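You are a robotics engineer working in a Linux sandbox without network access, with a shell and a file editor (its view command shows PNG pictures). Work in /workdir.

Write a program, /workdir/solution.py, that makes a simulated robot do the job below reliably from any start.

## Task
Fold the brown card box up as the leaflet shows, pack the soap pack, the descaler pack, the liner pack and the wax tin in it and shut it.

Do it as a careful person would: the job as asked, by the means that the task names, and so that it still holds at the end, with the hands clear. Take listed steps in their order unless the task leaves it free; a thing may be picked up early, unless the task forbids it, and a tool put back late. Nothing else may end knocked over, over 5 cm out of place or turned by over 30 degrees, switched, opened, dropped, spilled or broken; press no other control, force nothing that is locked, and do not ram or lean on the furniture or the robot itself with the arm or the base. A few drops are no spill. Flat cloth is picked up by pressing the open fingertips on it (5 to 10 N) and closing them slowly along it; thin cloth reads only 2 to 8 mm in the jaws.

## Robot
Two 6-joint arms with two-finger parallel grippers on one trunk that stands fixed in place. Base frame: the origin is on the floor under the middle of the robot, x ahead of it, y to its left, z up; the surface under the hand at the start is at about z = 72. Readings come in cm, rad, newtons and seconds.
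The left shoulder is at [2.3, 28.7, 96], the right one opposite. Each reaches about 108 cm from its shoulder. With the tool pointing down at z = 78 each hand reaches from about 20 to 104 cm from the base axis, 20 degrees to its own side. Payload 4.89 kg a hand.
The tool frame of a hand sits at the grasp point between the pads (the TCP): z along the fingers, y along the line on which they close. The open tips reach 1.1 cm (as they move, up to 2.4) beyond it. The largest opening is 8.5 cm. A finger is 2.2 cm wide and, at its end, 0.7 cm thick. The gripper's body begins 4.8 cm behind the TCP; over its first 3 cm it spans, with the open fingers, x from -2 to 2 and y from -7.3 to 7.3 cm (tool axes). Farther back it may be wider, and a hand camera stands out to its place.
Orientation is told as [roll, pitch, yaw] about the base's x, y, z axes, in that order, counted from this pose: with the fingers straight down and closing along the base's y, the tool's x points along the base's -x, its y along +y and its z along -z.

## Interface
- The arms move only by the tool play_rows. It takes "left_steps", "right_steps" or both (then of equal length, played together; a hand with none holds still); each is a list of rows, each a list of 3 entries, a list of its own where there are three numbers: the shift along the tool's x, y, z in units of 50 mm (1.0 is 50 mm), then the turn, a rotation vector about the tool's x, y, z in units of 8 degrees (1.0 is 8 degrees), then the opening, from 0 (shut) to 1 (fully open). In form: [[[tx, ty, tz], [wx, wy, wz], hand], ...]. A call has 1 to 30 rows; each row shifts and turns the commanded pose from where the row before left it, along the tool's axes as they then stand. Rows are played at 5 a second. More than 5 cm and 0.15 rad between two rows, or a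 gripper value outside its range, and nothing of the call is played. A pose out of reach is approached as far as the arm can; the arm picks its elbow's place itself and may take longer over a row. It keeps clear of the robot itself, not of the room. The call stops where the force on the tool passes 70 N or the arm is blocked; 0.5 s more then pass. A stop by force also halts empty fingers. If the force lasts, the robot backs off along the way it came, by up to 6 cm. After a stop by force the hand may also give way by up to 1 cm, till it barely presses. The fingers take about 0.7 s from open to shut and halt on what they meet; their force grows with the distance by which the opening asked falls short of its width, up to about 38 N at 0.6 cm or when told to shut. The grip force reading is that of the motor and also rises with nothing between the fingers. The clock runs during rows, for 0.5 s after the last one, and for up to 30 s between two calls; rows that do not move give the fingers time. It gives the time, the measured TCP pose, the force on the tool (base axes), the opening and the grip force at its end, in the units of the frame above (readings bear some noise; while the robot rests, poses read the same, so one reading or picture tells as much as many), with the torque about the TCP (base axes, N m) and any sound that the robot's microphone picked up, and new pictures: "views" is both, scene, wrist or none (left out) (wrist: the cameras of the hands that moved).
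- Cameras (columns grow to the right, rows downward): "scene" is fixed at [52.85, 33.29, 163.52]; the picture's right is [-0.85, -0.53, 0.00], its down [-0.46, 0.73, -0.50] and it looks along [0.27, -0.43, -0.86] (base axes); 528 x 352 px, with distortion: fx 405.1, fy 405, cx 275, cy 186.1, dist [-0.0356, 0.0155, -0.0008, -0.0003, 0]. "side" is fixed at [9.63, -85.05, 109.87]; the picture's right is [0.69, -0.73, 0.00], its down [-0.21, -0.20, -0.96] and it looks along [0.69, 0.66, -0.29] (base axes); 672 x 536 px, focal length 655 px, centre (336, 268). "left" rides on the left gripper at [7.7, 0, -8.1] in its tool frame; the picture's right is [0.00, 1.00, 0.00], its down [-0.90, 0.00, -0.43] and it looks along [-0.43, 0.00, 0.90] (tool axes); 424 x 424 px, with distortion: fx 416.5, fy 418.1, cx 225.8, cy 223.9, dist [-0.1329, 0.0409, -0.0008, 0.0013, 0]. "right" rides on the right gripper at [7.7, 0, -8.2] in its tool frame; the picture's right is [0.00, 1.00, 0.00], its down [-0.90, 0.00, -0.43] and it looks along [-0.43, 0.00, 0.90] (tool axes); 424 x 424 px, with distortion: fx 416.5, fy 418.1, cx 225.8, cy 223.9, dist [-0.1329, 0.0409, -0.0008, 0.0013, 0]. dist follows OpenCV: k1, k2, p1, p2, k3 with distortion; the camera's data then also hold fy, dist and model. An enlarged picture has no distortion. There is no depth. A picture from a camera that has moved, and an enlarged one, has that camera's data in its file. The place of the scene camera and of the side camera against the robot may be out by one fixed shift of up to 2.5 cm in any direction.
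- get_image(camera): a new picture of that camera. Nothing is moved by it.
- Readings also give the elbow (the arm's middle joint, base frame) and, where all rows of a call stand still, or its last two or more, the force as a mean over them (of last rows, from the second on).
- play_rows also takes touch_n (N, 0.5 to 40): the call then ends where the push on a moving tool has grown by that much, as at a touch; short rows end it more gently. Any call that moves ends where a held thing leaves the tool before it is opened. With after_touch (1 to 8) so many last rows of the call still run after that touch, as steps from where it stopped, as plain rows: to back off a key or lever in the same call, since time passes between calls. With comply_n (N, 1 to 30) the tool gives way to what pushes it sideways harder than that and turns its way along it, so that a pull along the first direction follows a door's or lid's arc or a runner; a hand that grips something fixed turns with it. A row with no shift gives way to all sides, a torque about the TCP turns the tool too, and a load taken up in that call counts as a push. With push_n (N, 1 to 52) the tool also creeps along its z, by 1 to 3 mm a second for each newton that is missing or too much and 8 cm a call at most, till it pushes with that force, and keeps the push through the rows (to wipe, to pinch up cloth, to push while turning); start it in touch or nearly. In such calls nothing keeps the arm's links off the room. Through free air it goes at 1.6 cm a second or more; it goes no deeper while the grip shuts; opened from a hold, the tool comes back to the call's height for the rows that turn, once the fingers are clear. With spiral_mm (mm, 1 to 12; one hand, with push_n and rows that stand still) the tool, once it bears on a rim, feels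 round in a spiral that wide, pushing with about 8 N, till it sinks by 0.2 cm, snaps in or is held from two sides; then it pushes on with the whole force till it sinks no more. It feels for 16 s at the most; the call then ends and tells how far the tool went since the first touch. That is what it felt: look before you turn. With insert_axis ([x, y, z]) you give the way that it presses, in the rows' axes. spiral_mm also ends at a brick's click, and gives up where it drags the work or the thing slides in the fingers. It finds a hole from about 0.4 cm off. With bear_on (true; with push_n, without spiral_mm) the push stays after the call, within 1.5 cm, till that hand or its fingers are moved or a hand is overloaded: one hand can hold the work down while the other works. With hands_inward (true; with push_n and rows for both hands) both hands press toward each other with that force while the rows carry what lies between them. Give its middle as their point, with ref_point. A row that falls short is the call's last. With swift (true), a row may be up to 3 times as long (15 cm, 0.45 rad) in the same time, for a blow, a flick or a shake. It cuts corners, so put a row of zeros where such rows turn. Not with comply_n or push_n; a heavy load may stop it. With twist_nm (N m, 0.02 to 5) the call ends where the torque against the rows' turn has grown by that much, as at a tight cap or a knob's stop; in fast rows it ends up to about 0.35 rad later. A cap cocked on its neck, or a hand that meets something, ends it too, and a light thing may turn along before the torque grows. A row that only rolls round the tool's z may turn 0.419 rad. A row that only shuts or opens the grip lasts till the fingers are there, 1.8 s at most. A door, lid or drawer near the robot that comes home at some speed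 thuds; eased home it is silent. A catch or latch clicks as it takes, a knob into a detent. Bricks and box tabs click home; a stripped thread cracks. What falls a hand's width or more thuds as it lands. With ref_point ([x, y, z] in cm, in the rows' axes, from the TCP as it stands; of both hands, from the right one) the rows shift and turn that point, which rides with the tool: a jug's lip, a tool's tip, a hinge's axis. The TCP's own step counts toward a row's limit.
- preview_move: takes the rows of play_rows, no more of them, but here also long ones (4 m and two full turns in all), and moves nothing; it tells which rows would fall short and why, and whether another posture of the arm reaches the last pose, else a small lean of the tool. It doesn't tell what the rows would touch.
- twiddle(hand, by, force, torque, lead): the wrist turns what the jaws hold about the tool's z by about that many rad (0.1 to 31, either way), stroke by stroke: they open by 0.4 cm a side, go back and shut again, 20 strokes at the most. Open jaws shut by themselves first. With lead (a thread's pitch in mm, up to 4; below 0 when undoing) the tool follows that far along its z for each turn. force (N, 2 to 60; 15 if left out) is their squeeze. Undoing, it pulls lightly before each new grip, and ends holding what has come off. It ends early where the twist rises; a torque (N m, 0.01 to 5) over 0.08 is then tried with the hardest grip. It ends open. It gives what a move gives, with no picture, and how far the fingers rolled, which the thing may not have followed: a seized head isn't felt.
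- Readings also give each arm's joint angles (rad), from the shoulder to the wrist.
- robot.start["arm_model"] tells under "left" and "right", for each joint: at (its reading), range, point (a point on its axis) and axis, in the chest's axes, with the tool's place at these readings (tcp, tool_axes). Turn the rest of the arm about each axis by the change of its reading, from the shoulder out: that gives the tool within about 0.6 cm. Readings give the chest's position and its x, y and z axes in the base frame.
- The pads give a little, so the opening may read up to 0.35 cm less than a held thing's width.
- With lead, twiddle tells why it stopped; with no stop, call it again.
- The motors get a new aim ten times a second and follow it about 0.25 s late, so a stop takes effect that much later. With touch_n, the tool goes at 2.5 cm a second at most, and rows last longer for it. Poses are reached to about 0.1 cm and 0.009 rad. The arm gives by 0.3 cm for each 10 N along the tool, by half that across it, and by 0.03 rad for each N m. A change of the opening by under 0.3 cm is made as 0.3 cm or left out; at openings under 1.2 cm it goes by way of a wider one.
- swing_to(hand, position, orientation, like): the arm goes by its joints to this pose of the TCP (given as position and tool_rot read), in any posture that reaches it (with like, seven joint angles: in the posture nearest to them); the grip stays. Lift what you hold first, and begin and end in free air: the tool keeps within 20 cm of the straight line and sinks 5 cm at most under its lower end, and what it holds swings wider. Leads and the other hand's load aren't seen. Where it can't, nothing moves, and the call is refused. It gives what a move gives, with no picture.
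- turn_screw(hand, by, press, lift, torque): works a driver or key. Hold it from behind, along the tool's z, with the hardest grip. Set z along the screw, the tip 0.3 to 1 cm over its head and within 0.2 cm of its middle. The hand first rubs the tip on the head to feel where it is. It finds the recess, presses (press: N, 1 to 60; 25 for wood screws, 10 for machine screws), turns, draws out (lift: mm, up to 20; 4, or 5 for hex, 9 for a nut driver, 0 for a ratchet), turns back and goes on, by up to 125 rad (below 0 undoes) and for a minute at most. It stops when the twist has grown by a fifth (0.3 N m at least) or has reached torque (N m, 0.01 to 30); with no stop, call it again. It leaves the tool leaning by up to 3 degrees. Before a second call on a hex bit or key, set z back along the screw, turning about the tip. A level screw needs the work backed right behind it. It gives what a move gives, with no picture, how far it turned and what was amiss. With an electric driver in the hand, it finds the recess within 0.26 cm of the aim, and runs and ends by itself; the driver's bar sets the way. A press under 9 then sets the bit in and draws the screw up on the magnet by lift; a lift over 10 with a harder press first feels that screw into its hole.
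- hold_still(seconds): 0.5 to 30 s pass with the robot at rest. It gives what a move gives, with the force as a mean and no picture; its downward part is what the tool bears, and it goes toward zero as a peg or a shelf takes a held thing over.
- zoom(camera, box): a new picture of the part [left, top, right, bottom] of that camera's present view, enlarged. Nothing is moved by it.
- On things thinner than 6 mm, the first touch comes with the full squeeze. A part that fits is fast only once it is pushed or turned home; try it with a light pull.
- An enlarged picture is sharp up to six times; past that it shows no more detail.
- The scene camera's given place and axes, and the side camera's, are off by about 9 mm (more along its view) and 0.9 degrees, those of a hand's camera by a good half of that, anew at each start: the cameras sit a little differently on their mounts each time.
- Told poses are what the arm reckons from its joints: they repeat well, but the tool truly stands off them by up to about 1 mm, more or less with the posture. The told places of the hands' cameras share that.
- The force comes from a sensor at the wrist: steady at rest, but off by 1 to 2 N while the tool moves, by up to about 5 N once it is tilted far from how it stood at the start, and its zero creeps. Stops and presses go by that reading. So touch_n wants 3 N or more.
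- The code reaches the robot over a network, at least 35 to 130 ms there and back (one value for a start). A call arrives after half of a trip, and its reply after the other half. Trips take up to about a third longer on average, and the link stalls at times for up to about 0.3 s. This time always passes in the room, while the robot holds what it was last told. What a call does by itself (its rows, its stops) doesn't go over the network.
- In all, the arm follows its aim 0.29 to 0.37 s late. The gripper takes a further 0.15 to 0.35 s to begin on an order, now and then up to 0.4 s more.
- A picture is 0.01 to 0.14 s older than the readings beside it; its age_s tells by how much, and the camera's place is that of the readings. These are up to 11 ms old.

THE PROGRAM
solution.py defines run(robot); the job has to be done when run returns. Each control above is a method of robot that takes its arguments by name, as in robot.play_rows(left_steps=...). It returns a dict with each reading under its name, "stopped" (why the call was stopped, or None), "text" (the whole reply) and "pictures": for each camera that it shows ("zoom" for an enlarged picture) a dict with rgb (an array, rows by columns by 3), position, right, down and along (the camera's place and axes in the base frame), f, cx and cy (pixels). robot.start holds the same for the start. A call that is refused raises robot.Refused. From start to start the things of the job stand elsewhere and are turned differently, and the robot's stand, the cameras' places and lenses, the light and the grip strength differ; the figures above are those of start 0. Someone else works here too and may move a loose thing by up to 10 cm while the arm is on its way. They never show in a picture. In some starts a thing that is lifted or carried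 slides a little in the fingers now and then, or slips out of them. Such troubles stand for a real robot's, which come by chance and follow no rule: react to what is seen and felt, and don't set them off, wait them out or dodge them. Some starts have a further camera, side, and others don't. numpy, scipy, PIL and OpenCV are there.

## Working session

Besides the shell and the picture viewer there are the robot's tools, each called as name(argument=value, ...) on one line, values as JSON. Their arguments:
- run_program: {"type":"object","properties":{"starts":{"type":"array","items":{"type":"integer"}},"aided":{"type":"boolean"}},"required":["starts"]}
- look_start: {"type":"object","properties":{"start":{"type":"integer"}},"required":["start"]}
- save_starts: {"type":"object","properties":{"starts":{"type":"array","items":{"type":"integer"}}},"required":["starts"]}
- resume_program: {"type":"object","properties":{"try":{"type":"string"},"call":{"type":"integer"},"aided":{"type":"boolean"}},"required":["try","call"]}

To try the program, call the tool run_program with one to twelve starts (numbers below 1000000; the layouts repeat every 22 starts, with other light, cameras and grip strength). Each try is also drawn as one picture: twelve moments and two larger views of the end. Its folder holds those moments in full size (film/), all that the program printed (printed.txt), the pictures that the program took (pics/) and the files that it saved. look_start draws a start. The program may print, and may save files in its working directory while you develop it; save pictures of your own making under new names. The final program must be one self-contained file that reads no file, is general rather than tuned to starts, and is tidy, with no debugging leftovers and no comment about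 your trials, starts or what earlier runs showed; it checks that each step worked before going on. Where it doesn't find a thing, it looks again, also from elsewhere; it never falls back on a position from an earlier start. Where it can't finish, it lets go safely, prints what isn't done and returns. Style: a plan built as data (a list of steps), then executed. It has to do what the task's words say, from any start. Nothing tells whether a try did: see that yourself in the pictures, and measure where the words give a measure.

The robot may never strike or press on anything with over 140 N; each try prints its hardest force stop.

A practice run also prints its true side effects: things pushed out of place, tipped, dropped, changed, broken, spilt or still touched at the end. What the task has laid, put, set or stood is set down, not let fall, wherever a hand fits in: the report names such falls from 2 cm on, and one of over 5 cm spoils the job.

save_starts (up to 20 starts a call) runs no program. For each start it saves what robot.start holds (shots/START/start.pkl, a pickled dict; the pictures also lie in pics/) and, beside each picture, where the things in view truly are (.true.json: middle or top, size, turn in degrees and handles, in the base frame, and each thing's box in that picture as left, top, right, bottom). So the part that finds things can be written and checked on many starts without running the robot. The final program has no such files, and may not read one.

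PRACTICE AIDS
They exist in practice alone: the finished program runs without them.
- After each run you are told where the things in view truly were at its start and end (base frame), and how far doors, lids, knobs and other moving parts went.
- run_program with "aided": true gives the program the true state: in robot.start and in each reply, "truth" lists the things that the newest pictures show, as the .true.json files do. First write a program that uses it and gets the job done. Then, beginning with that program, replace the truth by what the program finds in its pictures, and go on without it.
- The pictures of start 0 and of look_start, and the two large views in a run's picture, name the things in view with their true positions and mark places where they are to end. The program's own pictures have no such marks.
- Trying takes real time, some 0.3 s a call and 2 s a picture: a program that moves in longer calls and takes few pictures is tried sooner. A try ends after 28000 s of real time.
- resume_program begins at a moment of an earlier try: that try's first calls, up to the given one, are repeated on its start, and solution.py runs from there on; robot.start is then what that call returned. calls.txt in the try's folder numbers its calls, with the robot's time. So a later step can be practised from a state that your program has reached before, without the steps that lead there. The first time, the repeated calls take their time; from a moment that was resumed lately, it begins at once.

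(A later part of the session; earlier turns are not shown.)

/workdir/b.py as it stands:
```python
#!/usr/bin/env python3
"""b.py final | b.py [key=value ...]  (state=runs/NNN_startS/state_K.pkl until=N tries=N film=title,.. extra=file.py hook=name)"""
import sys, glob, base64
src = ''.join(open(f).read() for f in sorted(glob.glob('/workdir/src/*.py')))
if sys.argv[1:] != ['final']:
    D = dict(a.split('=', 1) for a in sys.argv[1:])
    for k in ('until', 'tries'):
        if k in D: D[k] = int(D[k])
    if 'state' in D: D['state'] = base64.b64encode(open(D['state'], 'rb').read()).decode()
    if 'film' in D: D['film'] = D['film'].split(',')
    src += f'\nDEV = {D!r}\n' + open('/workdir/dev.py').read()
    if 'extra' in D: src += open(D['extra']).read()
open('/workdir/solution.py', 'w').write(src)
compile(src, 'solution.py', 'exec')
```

```bash
cd /workdir; cat src/g_steps.py
```

```text
# ---------------------------------------------------------------- steps: getting ready

def survey(work):
    views = work.scan()
    work.eyes.learn_table(views[2:6])
    work.box = work.eyes.search_box(work.box, views)
    work.box, share = work.eyes.fit(box_parts, work.box, PLACE, views, brownness, calibrate=HANDS)
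    require(share > 0.4, "the box is not seen")
    work.box, share = work.eyes.fit(box_parts, work.box, PLACE, views + work.circle("right"), brownness, calibrate=HANDS)
    require(share > 0.5, "the box is not seen")
    for item in ITEMS:
        place = work.eyes.find_item(item, views, work.beside(item))
        require(place, f"the {item.name} is not seen")
        work.places[item] = place
    own = box_parts(work.box) + [item.parts(place)[0] for item, place in work.places.items()]
    work.layout = Layout(work.arms.reach, Room(work.eyes, views, own))
    work.home = work.layout.work_place(work.frame, work.places)


def grips_on(work, item):
    return [grip for _, grip in work.layout.grips(item, work.places[item], work.obstacles(item))]


def packing_grip(work, item):
    """The best upright grip across the item's width, or None."""
    return next((g for g in grips_on(work, item) if g.axes[2, 2] < -0.999 and g.width == item.size[1]), None)


def set_aside(work, item, keep_off):
    """Move an item to a free place away from the points `keep_off`, if a hand can."""
    def spot(grip):
        obstacles = work.obstacles(item)
        return work.layout.spare_spot(work.places[item], grip, np.concatenate([keep_off, obstacles]), obstacles)

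    if work.take(item, lambda: next((grip for grip in grips_on(work, item)[:4] if spot(grip)), None)):
        grip = work.load[1]
        work.put(spot(grip) or work.places[item])
        work.locate(item, grip.hand)


def clear_way(work, frames, room=2.0):
    """Move the items that lie where the box will pass, or where the fingers will work on it."""
    keep_off = np.concatenate([frame.to_world(BLANK) for frame in frames]
                              + [frame.to_world(FINGER_ROOM) for frame in (frames[0], frames[-1])])
    for item in in_the_way(work.loose, keep_off, room):
        set_aside(work, item, keep_off)


def drag_nearer(work):
    """Draw the flat box by a fingertip to where both hands can raise a side."""
    goal = work.layout.drag(work.frame, work.loose)
    shift = goal.origin - work.frame.origin
    clear_way(work, [Frame(*(work.frame.origin + k * shift)[:2], goal.yaw) for k in np.linspace(0, 1, 6)] + [work.home])
    middle = work.frame.to_world(MIDDLE)
    hand = min(HANDS, key=lambda h: np.linalg.norm(work.arms.reach[h].shoulder - middle))
    way = work.frame.axes.T @ (work.arms.reach[hand].shoulder - middle)
    work.hold(hand, vec(*MIDDLE) + UP * CARD, tool_axes(way, way, 20), 12)
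    work.arms.go(hand, Pose(work.arms.aim[hand].p + shift), STILL, step=0.6)
    work.watch()


def make_handle(work, lift):
    """Raise a side where the box lies, so that a hand can take the box by it."""
    name, way = NAMED[lift.side] + " side", (lift.side, 0)
    finger = edge_finger(work.frame, way, 0, lift.camera)
    lookout = work.arms.above(lift.pusher, finger(14.5, 1))
    work.hold(lift.holder, (-4 * lift.side, 0, CARD), lift.axes, 42, lookout)
    raise_edge(work, lift.pusher, finger, way, SIDE, 5.1, work.box[name])
    work.arms.go(lift.pusher, finger(13, 1), finger(11.3, 2), *arc(finger, SIDE, 4, 90, 110), STILL, step=0.6)
    work.arms.go(lift.pusher, finger(12, 4), finger(13, 10), step=1.5)
    work.watch({name: 57})
    require(work.box[name] > 40, f"the {name} has not come up")


def slide_home(work, side, slide):
    """Pinch a raised side and slide the box by it. A side that leans out shoves the box as it is let go."""
    arms, hand, name = work.arms, slide.hand, NAMED[side] + " side"
    leaning = work.box[name] < 72
    gap, height, shove = (8, 1.8, 1.3) if leaning else (4, 3.0, 0)
    ready = handle_pose(work.frame, side, slide.camera, gap, 7)
    arms.travel({hand: ready, other(hand): work.lookout(other(hand), ready)})
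    work.confirm(other(hand))
    arms.go(other(hand), PARK[other(hand)], step=4.0)
    touched = arms.go(hand, handle_pose(work.frame, side, slide.camera, gap, height), touch_n=6, step=0.5)
    require(not touched, "the fingers met something at the side")
    arms.go(hand, *(Pose(gap=narrower, rows=2) for narrower in range(gap - 2, -1, -2)), Pose(rows=5))
    require(0.1 < arms.gap(hand) < 0.8, "the side is not in the fingers")
    path = slide.path[:-1] + [Frame(*work.home.to_world((side * shove, 0, 0))[:2], work.home.yaw)]
    arms.go(hand, *(handle_pose(frame, side, slide.camera, 0, height) for frame in path), STILL, carrying=True)
    arms.go(hand, Pose(gap=gap - 1, rows=6), raised(arms.aim[hand], 7)._replace(gap=gap - 1))
    work.box.update(x=work.home.origin[0], y=work.home.origin[1], yaw=work.home.yaw)
    work.watch({name: work.box[name]})


def fetch_box(work):
    """Bring the box to the work place, unless it is there."""
    for _ in range(6):
        if work.at_home:
            return clear_way(work, [work.frame], 0.8)
        handles = [side for side, name in NAMED.items() if work.box[name + " side"] > 40]
        lifts = {side: lift for side in NAMED if not handles and (lift := work.layout.lift(work.frame, side))}
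        plan = work.layout.slide(work.frame, work.home, work.loose, handles or lifts)
        if not plan:
            drag_nearer(work)
            continue
        side, slide = plan
        clear_way(work, [work.frame] + slide.path)
        if handles:
            slide_home(work, side, slide)
        else:
            make_handle(work, lifts[side])
    raise Trouble("the box does not come to the work place")


def size_up(work):
    """Bring the left hand's camera into agreement with the right one's."""
    require(work.track(work.watch() + work.circle("left"), {}, calibrate=["left"]), "the box is not seen")


# ---------------------------------------------------------------- steps: folding

def edge_finger(frame, way, across, camera):
    """Poses (distance out, height) of a shut, upright hand with a pad's back toward a panel that points along `way`."""
    way, axes = vec(*way, 0), tool_axes(camera)
    offset = (0, -0.65 * np.sign(axes[:, 1] @ way), 0)
    return lambda out, z, rows=1: frame.tip(abs(way[[1, 0, 2]]) * across + way * out + UP * z, axes, 0, offset, rows)


def arc(finger, crease, radius, first, last, rise=0.15):
    angles = np.linspace(first, last, 1 + int(np.ceil((last - first) / 10)))
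    return [finger(crease + radius * cos(a), rise + radius * sin(a)) for a in angles]


def raise_edge(work, hand, finger, way, crease, length, angle):
    """Press a fingertip against a panel's edge, carry the edge up along its arc, and get behind the panel."""
    arms, holder, edge = work.arms, other(hand), crease + length
    out, held = work.frame.axes @ vec(*way, 0), arms.aim[holder]
    arms.travel({hand: finger(edge + 0.7, 1)})
    if angle > 45:
        return
    depth, brace = 0.8, 0.4
    if angle < 12:
        # The tip must stay on the table to catch the edge, and go slowly not to jam there.
        # A push from the shoulder's side digs it in; one from the far side lifts it.
        far = out @ unit((arms.aim[hand].p - arms.reach[hand].shoulder) * (1, 1, 0))
        arms.go(hand, finger(edge + 0.7, -0.13, 5))
        arms.go(hand, finger(edge - 0.1, -0.13), step=0.12)
        for _ in range(4):
            arms.move({hand: [finger(edge - 0.1 - depth, -0.28 - 0.14 * far), STILL],
                       holder: [Pose(held.p + brace * out)]}, step=0.12)
            lack = 21 - arms.force(hand) @ out
            require(lack < 10, "the finger does not catch the panel's edge")
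            if -7 < lack < 2.5:
                break
            depth, brace = depth + lack / 36, brace + lack / 50
    way_up = [finger(crease + (length - 0.1) * cos(a) - depth * (cos(a) + sin(a) / 4),
                     length * sin(a) - 0.8 * (sin(a) - cos(a) / 4) * min(1, a / 15))
              for a in range(5, 66, 5) if a > angle - 8]
    arms.move({hand: way_up, holder: [Pose()] * (len(way_up) - 5) + [held]}, step=0.6)
    arms.go(hand, finger(crease + 0.6 * length, length + 0.4), finger(edge + 0.8, length - 1), finger(edge + 0.8, 1), step=1.2)


def raise_side(work, side):
    """Card springs back, so the side is bent over far inward."""
    name, finger = NAMED[side] + " side", edge_finger(work.frame, (side, 0), -3, BACK)
    work.hold("left", (-4 * side, -3, CARD), tool_axes(FRONT, FRONT, 32), 42)
    raise_edge(work, "right", finger, (side, 0), SIDE, 5.1, work.box[name])
    work.arms.go("right", finger(13, 1), finger(11.3, 2), *arc(finger, SIDE, 4, 90, 140),
                 finger(4.7, 2), finger(4.6, 1.1), STILL, step=0.6)
    work.arms.go("right", finger(5.5, 3), finger(10, 5.5), finger(12, 12), step=1.5)
    work.watch({name: 83, NAMED[side] + " back ear": -35, NAMED[side] + " front ear": -35})
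    require(work.box[name] > 72, f"the {name} does not stand")


def turn_ears(work, end, first, last):
    """Sweep a finger round each corner at this end, from the angle `first` to `last`."""
    holder, hand, way = ("left", "right", BACK) if end == "back" else ("right", "left", FRONT)
    away = (0, -way[1])
    work.hold(holder, (0, -3 if end == "back" else 11, CARD), tool_axes(away, away, 25), 22)
    for side in NAMED:
        def finger(angle, z=2.2):
            return work.frame.tip((side * (SIDE - 4.2 * sin(angle)), way[1] * (8.02 + 4.2 * cos(angle)), z), tool_axes(way))

        work.arms.travel({hand: finger(first)})
        work.arms.go(hand, *map(finger, np.linspace(first, last, 15)), STILL, step=1.2)
        work.arms.go(hand, *map(finger, np.linspace(last - 15, 45, 5)), finger(45, 12), step=2)
    names = [f"{name} {end} ear" for name in NAMED.values()]
    work.watch(dict.fromkeys(names, 75 if last < 150 else 93))
    require(all(work.box[name] > 50 for name in names), f"the {end} ears have not turned in")


def crease_inner_wall(work):
    """Fold the inner wall back onto the front wall, so that it stays bent."""
    arms, finger = work.arms, edge_finger(work.frame, FRONT, 0, RIGHT)
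    work.hold("right", (0, 5, CARD), tool_axes(BACK, BACK, 25), 42)
    raise_edge(work, "left", finger, FRONT, 13.7, 4.9, work.box["inner wall"])
    arms.go("left", finger(18, 1), finger(16.4, 1.9), finger(13.85, 3.2), *arc(finger, 13.5, 3.25, 90, 160, 0.5), STILL, step=0.6)
    arms.go("left", finger(10.5, 3), finger(12.5, 6.5), finger(16.5, 9), step=1.5)
    work.watch({"inner wall": 79})
    require(work.box["inner wall"] > 60, "the inner wall has not come up")


def roll_front_wall(work):
    """Scoop the front wall up with one finger and curl the inner wall over the ears with the other;
    then the other hand presses the wall's top till the tabs click into their slots."""
    arms, frame = work.arms, work.frame

    def jaws(v, z, tilt, gap=OPEN, rows=1):
        return frame.tip((0, v, z), tool_axes(RIGHT, FRONT, tilt), gap, (0, gap / 2, 0), rows)

    def curled(angle):
        half, low = 45 + angle / 2, 3 - angle / 90
        span = vec(0.15 + 0.65 * sin(half) + 3 * cos(angle) + 0.15 * sin(angle),
                   5.05 - low + 0.65 * cos(half) - 3 * sin(angle) + 0.15 * cos(angle))
        return jaws(-8.8, low, heading(span), np.linalg.norm(span), 2)

    def clamp(u, z, tilt, gap, rows=1):
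        return frame.tip((u, -8.1, z), tool_axes(RIGHT, RIGHT, tilt))._replace(gap=gap, rows=rows)

    def thumb(z, v=-7.3):
        return frame.tip((-4, v, z + 0.22), tool_axes(BACK, LEFT, 20))

    work.hold("right", (0, 5, CARD), tool_axes(BACK, BACK, 25), 42)
    arms.travel({"left": jaws(-16.3, 1.2, 35)})
    scoop = [jaws(-SIDE - WALL * cos(a), 0.3 + 4.4 * sin(a) - a / 50, 35 + a / 4) for a in (10, 20, 35)]
    held = arms.pose("right").p
    arms.go("left", jaws(-15, 0.4, 35), jaws(-13.4, 0.4, 35), *scoop, jaws(-10.3, 2.6, 48), STILL, step=0.4)
    frame = Frame(*(frame.origin + arms.pose("right").p - held)[:2], frame.yaw)   # the scoop may have shoved the box
    arms.go("left", *(jaws(-8.6, 3.2, 54, gap) for gap in np.arange(OPEN, 4.4, -0.5)), STILL, step=0.4)
    for first in (0, 30, 60):
        arms.go("left", *(curled(first + angle) for angle in (7.5, 15, 22.5, 30)), STILL)
    arms.go("left", jaws(-8.7, 2, 0, 0.95, 6)._replace(gap=0), STILL)
    require(0.6 < arms.gap("left") < 1.4, "the inner wall is not folded against the front wall")
    arms.go("left", clamp(0, 2.2, 0, 1.4, 5), clamp(3, 1.2, 20, 1.4), step=0.6)
    arms.go("right", raised(arms.aim["right"], 10), thumb(9, 2), thumb(8), thumb(6.4), STILL)
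    arms.settle("right")
    arms.move({"right": [thumb(4.9), STILL], "left": [Pose(gap=0.9)]}, step=0.3)
    for z in np.arange(4.5, 1.5, -0.35):
        if arms.clicks < TABS and np.linalg.norm(arms.force("right")) < 54:
            arms.go("right", thumb(z), STILL)
    for gap in (1.5, 0) * 4:
        if arms.clicks < TABS:
            arms.go("left", Pose(gap=gap, rows=6))
    arms.go("right", thumb(9), thumb(12, 5))
    arms.go("left", clamp(3, 1.8, 20, 7, 8), clamp(3, 12, 20, 7))
    require(arms.clicks >= TABS, "the tabs have not clicked into their slots")
    work.box.update({"wall top": 84, "inner wall": 95, "left front ear": 90, "right front ear": 90})
    work.watch({"front wall": 90, "left side": 89, "right side": 89})
    require(work.box["front wall"] > 80, "the front wall does not stand")


def fold_wing(work, side):
    """Fold the wing right over onto the lid and keep it there a moment, so that it stays upright."""
    arms, name, finger = work.arms, NAMED[side] + " wing", edge_finger(work.frame, (side, 0), WING, BACK)
    work.hold("left", (-4 * side, WING, CARD), tool_axes((-side, 0), FRONT, 34), 42)
    raise_edge(work, "right", finger, (side, 0), 8.05, 4.1, work.box[name])
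    arms.go("right", finger(11.7, 1), finger(10.5, 1.6), finger(8.4, 2.75), *arc(finger, 8.05, 2.75, 100, 165, 0.4), step=0.6)
    arms.go("right", finger(5.3, -0.4), Pose(rows=20), step=0.3)
    arms.go("right", finger(5.3, 2), finger(7, 5.5), finger(9, 12), step=1.5)
    work.watch({name: 100})
    require(work.box[name] > 85, f"the {name} does not stand")


def fold_flap(work):
    """Bend the flap no farther than upright: it is to spring against the front wall and so keep the lid shut."""
    finger = edge_finger(work.frame, BACK, 0, RIGHT)
    work.hold("left", (0, 17, CARD), tool_axes(FRONT, FRONT, 25), 42)
    raise_edge(work, "right", finger, BACK, 29.1, 4, work.box["flap"])
    work.arms.go("right", finger(32.7, 1), finger(31.5, 1.6), finger(29.45, 2.7), STILL, step=0.6)
    work.arms.go("right", finger(33.1, 2.7), finger(34, 12), step=1.5)
    work.watch({"flap": 47})
    require(work.box["flap"] > 35, "the flap has not come up")


# ---------------------------------------------------------------- steps: packing and shutting

def pack(work, item):
    """Take an item with an upright hand and set it on its spot in the box."""
    spot = work.frame.to_world((*item.spot, 0))
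    astray = np.linalg.norm((frame_of(work.places[item]).origin - spot)[:2]) > 1
    if not work.inside(item) or (astray and packing_grip(work, item)):
        if not packing_grip(work, item):
            set_aside(work, item, work.frame.to_world(FINGER_ROOM))
        require(work.take(item, lambda: packing_grip(work, item)), f"no hand reaches the {item.name}")
        grip = work.load[1]
        goals = [place_at(spot, work.frame.yaw + item.grip_yaw + half - heading(grip.axes[:, 1]), CARD) for half in (0, 180)]
        rolls = [abs(work.arms.reach[grip.hand].posture(*grip_pose(goal, grip, 0)[:2])[2]) for goal in goals]
        work.put(goals[np.argmin(rolls)], boxed=True)
        seen, share = work.eyes.fit_item(item, work.places[item], work.watch(), work.beside(item), FAR_OFF)
        require(share > 0.4, f"the {item.name} is not seen on its spot")
        work.places[item] = seen
        require(work.inside(item), f"the {item.name} does not lie in the box")
    work.packed.append(item)


def lid_point(wall, lid, along, outward=0.0):
    """A point on the lid's middle line, for these angles of the back wall and of the lid."""
    slope = wall + lid
    return vec(0, SIDE + WALL * cos(wall) + along * cos(slope) + outward * sin(slope),
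               CARD / 2 + WALL * sin(wall) + along * sin(slope) - outward * cos(slope))


def hold_corner(work):
    work.hold("left", (8.2, -7.6, 5.1), tool_axes(FRONT, (1, -0.6), 30), 20)


def lift_lid(work):
    """Lift the lid by a wing, so that it stays off the table and a finger gets under it."""
    arms, frame, angle = work.arms, work.frame, np.clip(work.box["right wing"], 90, 100)
    up = vec(cos(angle), 0, sin(angle))
    axes = turn((0, 1, 0), 90 - angle) @ tool_axes(FRONT, BACK, 30)

    def pinch(wall, gap, back=0.0, rows=1):
        swing = turn((1, 0, 0), wall)
        point = vec(0, SIDE, CARD / 2) + swing @ (vec(8.05, 16.1, 0) + 1.9 * up - back * axes[:, 2])
        return frame.tip(point, swing @ axes)._replace(gap=gap, rows=rows)

    hold_corner(work)
    arms.travel({"right": pinch(0, 4, 6)})
    arms.go("right", pinch(0, 4), pinch(0, 0, rows=8))
    require(0.1 < arms.gap("right") < 0.8, "the wing is not in the fingers")
    arms.go("right", *(pinch(wall, 0) for wall in range(5, 61, 5)), Pose(rows=8), carrying=True)
    arms.go("right", *(pinch(wall, 0) for wall in range(55, 29, -5)), pinch(30, 4, rows=5), pinch(30, 4, 8))
    work.watch({"back wall": 20})
    require(work.box["back wall"] > 9, "the lid has not come up")


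def shut_lid(work):
    """One hand pushes the lid over; the other bends the flap in and guides it behind the front wall."""
    arms, frame, axes = work.arms, work.frame, tool_axes(FRONT, BACK, 48)

    def pusher(wall, lid, along=7.0, off=0.0, rows=1):
        outward = vec(0, sin(wall + lid), -cos(wall + lid))
        return frame.tip(lid_point(wall, lid, along, CARD / 2 + 1.1 * abs(axes[:, 0] @ outward) + off), axes, rows=rows)

    def guide(v, z, rows=1):
        return frame.tip((0, v, z), tool_axes(FRONT), 0, (-1.1, 0, 0), rows)

    def flap_edge(flap, lid=68):
        slope = 90 + lid + flap
        return (lid_point(90, lid, LID) + (0, 4 * cos(slope) + 0.15 * sin(slope), 4 * sin(slope) - 0.15 * cos(slope) - 1))[1:]

    hold_corner(work)
    arms.travel({"right": frame.tip((0, 35, 1.4), axes)})
    arms.go("right", frame.tip((0, 26, 1.4), axes))
    arms.go("right", *(pusher(wall, 0, min(13, 17.8 - 0.12 * wall)) for wall in range(20, 91, 5)),
            *(pusher(90, lid) for lid in (*range(5, 66, 5), 68)), STILL, step=1.5)
    require(np.linalg.norm(arms.force("right")) < 8, "the wings do not enter the box")
    lifted = raised(arms.aim["left"], 2.8)
    arms.go("left", lifted, Pose(lifted.p + frame.axes @ (3, -6, 3)), guide(-13, 12), guide(-11.5, 8), STILL)
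    arms.settle("left")
    arms.go("left", *(guide(*flap_edge(flap)) for flap in (*range(50, 101, 5), 103)), STILL, step=0.4)
    arms.go("left", guide(-7.1, 5.6), guide(-7.1, 4.4, 3), STILL, step=0.4)
    arms.go("right", *(pusher(90, lid, rows=4) for lid in (72, 76, 80)), STILL)
    arms.go("left", guide(-7.1, 5.8, 2), guide(-9, 6, 3), guide(-13, 9), step=1)
    arms.go("right", *(pusher(90, lid, rows=4) for lid in (85, 90, 95)), STILL)
    arms.go("right", pusher(90, 90, off=3), pusher(90, 90, off=12), step=1.5)
    work.box["flap"] = 86
    work.watch({"back wall": 88, "lid": 93}, right=frame.tip((0, 27, 24), tool_axes(BACK, BACK, 28), OPEN))
    require(work.box["back wall"] + work.box["lid"] > 172, "the lid does not stay shut")


def stand_back(work):
    work.arms.travel(PARK)


# ---------------------------------------------------------------- the plan

Step = namedtuple("Step", "title action arguments", defaults=((),))
PLAN = [
    Step("find the box and the four things", survey),
    Step("bring the box to where both hands reach it", fetch_box),
    Step("size the box up with both hands' cameras", size_up),
    *(Step(f"raise the {name} side", raise_side, (side,)) for side, name in NAMED.items()),
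    Step("turn the back ears in", turn_ears, ("back", -85, 128)),
    Step("turn the front ears in", turn_ears, ("front", -85, 128)),
    Step("crease the inner wall", crease_inner_wall),
    Step("raise the front wall and lock it over the ears", roll_front_wall),
    Step("square the back ears", turn_ears, ("back", 35, 168)),
    *(Step(f"fold the lid's {name} wing up", fold_wing, (side,)) for side, name in NAMED.items()),
    Step("fold the lid's flap up", fold_flap),
    *(Step(f"pack the {item.name}", pack, (item,)) for item in ITEMS),
    Step("lift the lid", lift_lid),
    Step("shut the lid", shut_lid),
    Step("take the hands away", stand_back),
]
TRIES = 4


def carry_out(work, step):
    """Try a step; after trouble, let go, look at everything again and try once more."""
    for attempt in range(TRIES):
        try:
            if attempt and work.home:
                work.review()
                fetch_box(work)
            step.action(work, *step.arguments)
            return True
        except Trouble as trouble:
            print(f"{step.title}: {trouble}")
            try:
                work.withdraw()
            except Trouble as further:
                print(f"drawing back: {further}")
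    return False


def run(robot):
    work = Work(robot)
    for index, step in enumerate(PLAN):
        if not carry_out(work, step):
            print("Not done:", "; ".join(left.title for left in PLAN[index:]))
            return
    print("The box is folded, packed and shut.")
```

```bash
cd /workdir; ./b.py tries=3; python3 -c "import ast;ast.parse(open('solution.py').read())"; cat dev.py | head -120; ls runs | tail -20
```

```text
# ======== dev hooks
import pickle, base64, time as _time, traceback
np.set_printoptions(suppress=True, precision=2, linewidth=220)
T = {}; N = [0]; W = [None]
def short(n): return n.replace('brown card box ', '').replace('lid wing', 'wing').replace('lid flap', 'flap')
def ini(n): return ''.join(w[0] for w in n.split()) if ' ' in n else n
def log(*a):
    with open('log.txt', 'a') as f: print(*a, file=f)
def both(*a): print(*a); log(*a)
_call = Arms.call
def call(self, name, **k):
    if DEV.get('film') and name == 'play_rows' and DEV['cur'] in DEV['film']: k['views'] = 'wrist'
    N[0] += 1
    r = _call(self, name, **k)
    for t in r.get('truth') or []: T[short(t['name'])] = t
    if name == 'get_image': log(N[0], 'image', k)
    else:
        w = W[0]; X = w.frame if w and 'x' in w.box else Frame(0, 0, 0); o = f'{N[0]} t={r["time"]:.0f} {len(k.get("left_steps") or k.get("right_steps") or [])}rows'
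        for h in HANDS:
            p = self.pose(h)
            if p.p[2] < TABLE + 24: o += f' |{h[0]} {X.to_local(p.p + p.R[:, 2] * tip_reach(p.gap)).round(2)} F{(self.force(h) @ X.axes).round().astype(int)} g={self.gap(h)}/{r[h + "_gripper_force"]:.0f}'
        if r.get('truth'):
            new = {n: t['now'] for n, t in T.items() if 'now' in t}; old = DEV.get('old', {}); DEV['old'] = new
            o += ' ' + ' '.join(f'{ini(n)}={a:.0f}' for n, a in sorted(new.items()) if abs(a - old.get(n, 0)) > .9)
            b = T.get('brown card box')
            if b and w and 'x' in w.box:
                off = np.append(X.to_local(b['centre'])[:2], wrap(b['yaw'] - X.yaw)).round(1)
                if np.abs((off - DEV.get('off', 0)) * (1, 1, .2)).max() > .14: o += f' box{off}'; DEV['off'] = off
        extra = [l for l in r['text'].split('\n') if not l.startswith(('left', 'right', 'time', 'chest'))]
        log(o, extra or '')
    return r
Arms.call = call
_fit = Eyes.fit
def fit(self, shape, state, spread, *a, **k):
    s, q = _fit(self, shape, state, spread, *a, **k)
    log('   fit', getattr(getattr(shape, '__self__', None), 'name', 'box'), f'{q:.2f}', {ini(n): round(float(s[n] - state[n]), 2) for n in spread})
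    return s, q
Eyes.fit = fit
def report(w, tag=''):
    b = T.get('brown card box')
    if not b or 'x' not in w.box: return
    o = f'  [{N[0]}] {tag} err=({w.box["x"] - b["centre"][0]:.2f},{w.box["y"] - b["centre"][1]:.2f},{wrap(w.box["yaw"] - b["yaw"]):.1f})'
    seen = DEV.setdefault('seen', {})
    for n in PANELS:
        if n in T and 'now' in T[n]:
            if abs(T[n]['now'] - seen.get(n, (0, 0))[0]) > 2.5 or abs(w.box[n] - seen.get(n, (0, 0))[1]) > 5:
                seen[n] = T[n]['now'], w.box[n]; o += f' {ini(n)}={T[n]["now"]:.0f}/{w.box[n]:.0f}'
    both(o)
_track = Work.track
def track(self, *a, **k):
    r = _track(self, *a, **k); report(self, 'seen' if r else 'LOST'); return r
Work.track = track
def item_err(w, it):
    t, p = T.get(it.name), w.places.get(it)
    return t and p and f'{it.name[:4]} err={vec(p["x"] - t["centre"][0], p["y"] - t["centre"][1], 0 if it.round else wrap(p["yaw"] - t["yaw"], 0, 180)).round(1)} at {w.frame.to_local(t["centre"]).round(1)}'
_locate = Work.locate
def locate(self, it, h):
    _locate(self, it, h); both(f'  [{N[0]}] located', item_err(self, it))
Work.locate = locate
_take = Work.take
def take(self, it, choose):
    r = _take(self, it, choose); g = r and self.load[1]
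    both(f'  [{N[0]}] take', item_err(self, it), g and f'{g.hand} tilt {np.degrees(np.arccos(-g.axes[2, 2])):.0f} w {g.width}'); return r
Work.take = take
def dump(w, index):
    room = w.layout and w.layout.room
    d = dict(index=index, n=N[0], box=w.box, places={i.name: p for i, p in w.places.items()}, packed=[i.name for i in w.packed], mount=w.eyes.mount, table=w.eyes.table,
             room=room and (room.corner, room.edge, np.float16(room.distance)), home=w.home and (*w.home.origin[:2], w.home.yaw), aim={h: tuple(p) for h, p in w.arms.aim.items()},
             zero=w.arms.zero, model=DEV['model'], T=T, extra={k: v for k, v in vars(w).items() if isinstance(v, (int, float, str, bool))})
    pickle.dump(d, open(f'state_{N[0]}.pkl', 'wb'))
def restore(robot):
    d = pickle.loads(base64.b64decode(DEV['state'])); robot.start = {**robot.start, **d['model']}; DEV['model'] = d['model']
    w = Work(robot); by = {i.name: i for i in ITEMS}; T.update(d['T']); N[0] = d['n']
    w.box, w.places, w.packed = d['box'], {by[n]: p for n, p in d['places'].items()}, [by[n] for n in d['packed']]
    w.eyes.mount, w.eyes.table = d['mount'], d['table']; w.arms.aim = {h: Pose(*p) for h, p in d['aim'].items()}; w.arms.zero = d['zero']
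    vars(w).update(d['extra'])
    if d['room']:
        room = Room.__new__(Room); room.corner, room.edge, room.distance = d['room'][0], d['room'][1], np.float64(d['room'][2])
        w.layout, w.home = Layout(w.arms.reach, room), Frame(*d['home'])
    return w, d['index']
_carry = carry_out
def carry_out(work, step):
    DEV['cur'] = step.title; dump(work, PLAN.index(step)); t = _time.time()
    log('==', step.title); print(f'[{N[0]}] {step.title[:28]}')
    return _carry(work, step)
_run = run
def run(robot):
    global TRIES
    TRIES = DEV.get('tries', TRIES); t0 = _time.time()
    if DEV.get('state'): w, first = restore(robot)
    else:
        DEV['model'] = {k: robot.start[k] for k in ('arm_model', 'chest position')}; w, first = Work(robot), 0
        for t in robot.start.get('truth') or []: T[short(t['name'])] = t
    W[0] = w
    if DEV.get('hook'): globals()[DEV['hook']](w); return
    for step in PLAN[first:DEV.get('until')]:
        if not carry_out(w, step): print('GAVE UP'); break
        if step.action is survey: report(w, 'survey'); both('  home', w.home.origin[:2], 'edge', w.layout.room.edge, *[item_err(w, i) for i in ITEMS])
    dump(w, PLAN.index(step) + 1); print('end', N[0], 'calls', round(_time.time() - t0), 's', 'sim', w.arms.reading['time'])
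045_start20
045_start3
045_start5
045_start7
045_start8
045_start9
046_start1
046_start10
046_start11
046_start12
046_start13
046_start16
046_start18
046_start19
046_start20
046_start21
046_start4
046_start6
047_start15
047_start9
```

run_program(starts=[26,28,32,33,34,40,41,43,42,37,36,31], aided=true)

```text
start 26: the program ran to its end; ended at 937 s after 353 calls; force stops 0; side effects: none; picture: runs/048_start26/film.png
truly, at the start (base frame, cm): brown card box middle [73.7, -26.4, 72.1], turned -110.0 degrees; soap pack middle [66.6, -1.2, 73.0], turned 63.0 degrees; brown card box inside top [73.8, -26.5, 72.3], turned -110.0 degrees; descaler pack middle [92.6, 6.5, 72.9], turned 52.0 degrees; liner pack middle [66.3, 10.4, 73.0], turned 128.0 degrees; wax tin middle [79.8, -1.8, 72.9], turned -97.0 degrees; brown card box right side middle [69.9, -36.8, 72.1], turned to 0.0 degrees (shut 90.0, open 0.0); brown card box right back ear middle [80.1, -40.5, 72.1], turned to 0.0 degrees (shut 90.0, open 0.0); brown card box right front ear middle [59.6, -33.1, 72.1], turned to -0.0 degrees (shut 90.0, open 0.0); lift rod middle [73.4, 34.7, 82.8], turned -90.0 degrees; brown card box back wall middle [83.9, -30.1, 72.1], turned to -0.0 degrees (shut 90.0, open 0.0); brown card box front wall middle [63.5, -22.7, 72.1], turned to -0.0 degrees (shut 90.0, open 0.0); yellow tray middle [54.6, 37.0, 73.4], turned -90.0 degrees; brown card box wall top middle [60.8, -21.7, 72.1], turned to -0.0 degrees (shut 90.0, open 0.0); brown card box right lid wing middle [90.5, -43.2, 72.1], turned to 0.0 degrees (shut 90.0, open 0.0); brown card box left front ear middle [67.1, -12.2, 72.1], turned to -0.0 degrees (shut 90.0, open 0.0)
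truly, at the end (base frame, cm): brown card box middle [60.1, -23.0, 72.1], turned -179.0 degrees; soap pack middle [56.9, -20.2, 73.3], turned -89.0 degrees; brown card box inside top [60.1, -23.2, 72.3], turned -179.0 degrees; descaler pack middle [63.9, -26.2, 73.2], turned 1.0 degrees; liner pack middle [63.2, -20.5, 73.3], turned -88.0 degrees; wax tin middle [57.2, -27.1, 73.2], turned -154.0 degrees; lift rod middle [73.4, 34.7, 82.8], turned -90.0 degrees; yellow tray middle [54.6, 37.0, 73.4], turned -90.0 degrees; pedal lever middle [56.4, 54.0, 72.8], turned -90.0 degrees; brown card box right back ear middle [54.4, -31.2, 74.6], turned to 90.7 degrees (shut 90.0, open 0.0)
truly, parts that move: brown card box right side turns from 90 (shut) to 0 (open) degrees: 0 at the start, 0 to 158.7 on the way, 89.6 at the end; brown card box right back ear turns from 90 (shut) to 0 (open) degrees: 0 at the start, -68.8 to 172 on the way, 90.7 at the end; brown card box right front ear turns from 90 (shut) to 0 (open) degrees: -0 at the start, -68.9 to 143.8 on the way, 89.6 at the end; brown card box back wall turns from 90 (shut) to 0 (open) degrees: -0 at the start, -0.3 to 90.6 on the way, 87.7 at the end; brown card box front wall turns from 90 (shut) to 0 (open) degrees: -0 at the start, -0.1 to 90.8 on the way, 89.5 at the end; brown card box wall top turns from 90 (shut) to 0 (open) degrees: -0 at the start, -0.2 to 82.3 on the way, 80.6 at the end; brown card box right lid wing turns from 90 (shut) to 0 (open) degrees: 0 at the start, 0 to 172 on the way, 99.6 at the end; brown card box left front ear turns from 90 (shut) to 0 (open) degrees: -0 at the start, -74.1 to 141.8 on the way, 89.6 at the end
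 [22] take soap err=[0.1 0.1 0.5] at [-21.2 -15.4   1. ] left tilt 0 w 4.5
  [27] located soap err=[ 0.1 -0.   0.3] at [-35.6  -5.3   1. ]
  [45] seen err=(0.09,0.03,0.0) rs=58/55
  [57] seen err=(-0.02,-0.12,0.3)
[57] size the box up with both ha
  [60] seen err=(-0.04,-0.13,0.4)
  [66] seen err=(-0.05,-0.01,0.5)
[66] raise the right side
  [77] seen err=(-0.09,-0.12,0.5) rs=81/80 rbe=-33/-32 rfe=-32/-33
[77] raise the left side
  [93] seen err=(-0.02,-0.13,0.7) ls=84/83 lbe=-36/-37 lfe=-36/-37
[93] turn the back ears in
  [106] seen err=(-0.10,-0.05,0.7) rbe=75/80 lbe=74/85
[106] turn the front ears in
  [118] seen err=(-0.09,-0.08,0.7) rs=78/80 rfe=75/87 ls=80/83 lfe=77/77
[118] crease the inner wall
  [132] seen err=(0.03,-0.04,-0.2) iw=78/80
[132] raise the front wall and loc
  [155] seen err=(-0.03,-0.10,-0.1) fw=90/93 wt=81/84 iw=98/95 rs=89/87 rfe=90/90 ls=89/88 lfe=90/90
[155] square the back ears
  [168] seen err=(0.08,-0.14,0.5) rbe=93/93 lbe=93/95
[168] fold the lid's right wing up
  [185] seen err=(0.01,-0.08,0.4) rw=100/99
[185] fold the lid's left wing up
  [203] seen err=(-0.01,-0.11,0.5) lw=101/101
[203] fold the lid's flap up
  [218] seen err=(0.02,-0.12,0.4) flap=47/49
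[218] pack the wax tin
  [222] take wax  err=[ 0.2 -0.   0. ] at [-20.3 -20.7   0.9] left tilt 0 w 5.4
pack the wax tin: stopped in row 8 (left hand): the held thing left the tool; the commanded pose is now the measured one
  [228] seen err=(-0.01,-0.15,0.4)
  [244] take wax  err=[ 0.  -0.2  0. ] at [ -3.2 -14.6   1. ] left tilt 0 w 5.4
  [249] located wax  err=[ 0. -0.  0.] at [-13.5 -21.9   0.9]
  [253] take wax  err=[ 0.1 -0.1  0. ] at [-13.5 -21.9   1. ] left tilt 0 w 5.4
  [264] seen err=(-0.00,-0.11,0.4)
[264] pack the descaler pack
  [268] take desc err=[0.  0.1 0.3] at [-33.4 -28.8   1. ] right tilt 32 w 4.2
  [273] located desc err=[ 0.1  0.1 -0.2] at [-15.6 -23.6   0.9]
  [277] take desc err=[0.1 0.1 0.2] at [-15.6 -23.6   1. ] left tilt 0 w 4.2
  [289] seen err=(0.03,-0.11,0.4)
[289] pack the soap pack
  [293] take soap err=[ 0.1 -0.   0.7] at [-21.8 -31.5   1. ] left tilt 0 w 4.5
  [304] seen err=(0.02,-0.15,0.4)
[304] pack the liner pack
  [308] take line err=[ 0.1  0.  -0.1] at [ -7.2 -33.4   1. ] right tilt 0 w 4.4
  [319] seen err=(-0.01,-0.15,0.4)
[319] lift the lid
  [332] seen err=(-0.02,-0.16,0.4) bw=0/21
[332] shut the lid
  [352] seen err=(0.08,-0.09,0.5) bw=88/88 lid=95/93 flap=85/86 lbe=91/95
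[352] take the hands away
end 353 calls 3287 s sim 937.3

start 28: the program ran to its end; ended at 796 s after 300 calls; force stops 0; side effects: none; picture: runs/048_start28/film.png
truly, at the start (base frame, cm): brown card box middle [82.4, -23.0, 72.1], turned 136.0 degrees; soap pack middle [69.8, 16.1, 73.0], turned 15.0 degrees; brown card box inside top [82.3, -23.1, 72.3], turned 136.0 degrees; descaler pack middle [67.1, 27.0, 72.9], turned 33.0 degrees; liner pack middle [71.1, 4.7, 73.0], turned 26.0 degrees; wax tin middle [78.6, 22.0, 72.9], turned -12.0 degrees; lift rod middle [68.5, 44.7, 82.8], turned -90.0 degrees; brown card box right back ear middle [66.9, -23.1, 72.1], turned to 0.0 degrees (shut 90.0, open 0.0); brown card box right lid wing middle [60.2, -31.6, 72.1], turned to 0.0 degrees (shut 90.0, open 0.0); brown card box back wall middle [74.9, -30.9, 72.1], turned to -0.0 degrees (shut 90.0, open 0.0); brown card box right side middle [74.4, -15.3, 72.1], turned to 0.0 degrees (shut 90.0, open 0.0); rod stand middle [68.3, 44.5, 75.0], turned -90.0 degrees; brown card box lid middle [67.7, -38.3, 72.1], turned to 0.0 degrees (shut 90.0, open 0.0); brown card box lid flap middle [60.8, -45.5, 72.1], turned to 0.0 degrees (shut 90.0, open 0.0); yellow tray middle [49.6, 47.0, 73.4], turned -90.0 degrees; brown card box left lid wing middle [74.8, -45.5, 72.1], turned to 0.0 degrees (shut 90.0, open 0.0)
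truly, at the end (base frame, cm): brown card box middle [59.6, -18.2, 72.1], turned -178.0 degrees; soap pack middle [56.2, -15.5, 73.3], turned -88.0 degrees; brown card box inside top [59.6, -18.4, 72.3], turned -178.0 degrees; descaler pack middle [63.0, -21.5, 73.2], turned 2.0 degrees; liner pack middle [62.8, -15.4, 73.3], turned -87.0 degrees; wax tin middle [56.6, -22.2, 73.2], turned -99.0 degrees; lift rod middle [68.5, 44.7, 82.8], turned -90.0 degrees; yellow tray middle [49.6, 47.0, 73.4], turned -90.0 degrees
truly, parts that move: brown card box right back ear turns from 90 (shut) to 0 (open) degrees: 0 at the start, -71.9 to 172 on the way, 89.8 at the end; brown card box right lid wing turns from 90 (shut) to 0 (open) degrees: 0 at the start, 0 to 172 on the way, 99.6 at the end; brown card box back wall turns from 90 (shut) to 0 (open) degrees: -0 at the start, -0.5 to 90.6 on the way, 87.6 at the end; brown card box right side turns from 90 (shut) to 0 (open) degrees: 0 at the start, 0 to 159.1 on the way, 89.5 at the end; brown card box lid turns from 90 (shut) to 0 (open) degrees: 0 at the start, -0.9 to 94.1 on the way, 94.1 at the end; brown card box lid flap turns from 90 (shut) to 0 (open) degrees: 0 at the start, 0 to 103.5 on the way, 85.7 at the end; brown card box left lid wing turns from 90 (shut) to 0 (open) degrees: 0 at the start, 0 to 172 on the way, 100 at the end; brown card box right front ear turns from 90 (shut) to 0 (open) degrees: -0 at the start, -72 to 143.4 on the way, 89.6 at the end
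[0] find the box and the four th
  [18] survey err=(-0.07,-0.10,0.2)
  home [ 57.9 -18. ] edge 34.7 wax  err=[ 0.  -0.2  0. ] at [ 33.9 -29.9   0.9] desc err=[ 0.  -0.2 -0.5] at [ 45.7 -25.6   0.9] soap err=[-0.  -0.1  0.3] at [ 36.2 -19.6   1. ] line err=[0.1 0.  0.1] at [ 27.4 -12.3   1. ]
[18] bring the box to where both 
  [36] seen err=(-0.08,-0.09,0.5) ls=60/58
  [47] seen err=(-0.10,0.01,-0.1)
[47] size the box up with both ha
  [50] seen err=(-0.10,0.02,-0.1)
  [56] seen err=(0.02,-0.03,-0.4)
[56] raise the right side
  [73] seen err=(-0.03,-0.06,-0.1) rs=83/82 rbe=-34/-37 rfe=-34/-35
[73] raise the left side
  [83] seen err=(0.04,-0.13,-0.1) ls=81/80 lbe=-32/-32 lfe=-32/-32
[83] turn the back ears in
  [96] seen err=(-0.01,-0.03,-0.0) rbe=75/78 lbe=74/86
[96] turn the front ears in
  [108] seen err=(-0.00,-0.06,-0.0) rs=79/82 rfe=75/82 ls=77/80 lfe=74/81
[108] crease the inner wall
  [122] seen err=(-0.09,-0.10,0.5) fw=5/0 iw=78/83
[122] raise the front wall and loc
  [144] seen err=(-0.08,-0.07,0.4) fw=90/93 wt=79/84 iw=100/95 rs=89/88 rfe=90/90 ls=89/88 lfe=90/90
[144] square the back ears
  [157] seen err=(-0.09,-0.11,0.3) rbe=92/94 lbe=93/95
[157] fold the lid's right wing up
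  [173] seen err=(-0.10,-0.14,0.2) rw=100/113
[173] fold the lid's left wing up
  [190] seen err=(-0.07,-0.16,0.2) lw=100/98
[190] fold the lid's flap up
  [206] seen err=(-0.06,-0.16,0.2) flap=47/46
[206] pack the wax tin
  [210] take wax  err=[0.  0.1 0. ] at [-20.8 -39.3   0.9] left tilt 0 w 5.4
  [221] seen err=(-0.06,-0.16,0.2)
[221] pack the descaler pack
  [225] take desc err=[-0.1 -0.  -0.4] at [ -9.6 -44.8   1. ] left tilt 0 w 4.2
  [236] seen err=(-0.02,-0.16,0.2)
[236] pack the soap pack
  [240] take soap err=[0.  0.1 0.3] at [-11.7 -33.7   1. ] left tilt 0 w 4.5
  [251] seen err=(-0.03,-0.08,0.1)
[251] pack the liner pack
  [255] take line err=[ 0.   0.1 -0.4] at [-12.7 -22.4   1. ] left tilt 0 w 4.4
  [266] seen err=(-0.07,-0.08,0.2)
[266] lift the lid
  [279] seen err=(-0.05,-0.15,-0.3) bw=0/19
[279] shut the lid
  [299] seen err=(-0.09,-0.12,0.1) bw=88/89 lid=94/93 flap=86/86 rbe=90/94 lbe=90/95
[299] take the hands away
end 300 calls 2913 s sim 796.5

start 32: the program ran to its end; ended at 869 s after 336 calls; force stops 0; side effects: none; picture: runs/048_start32/film.png
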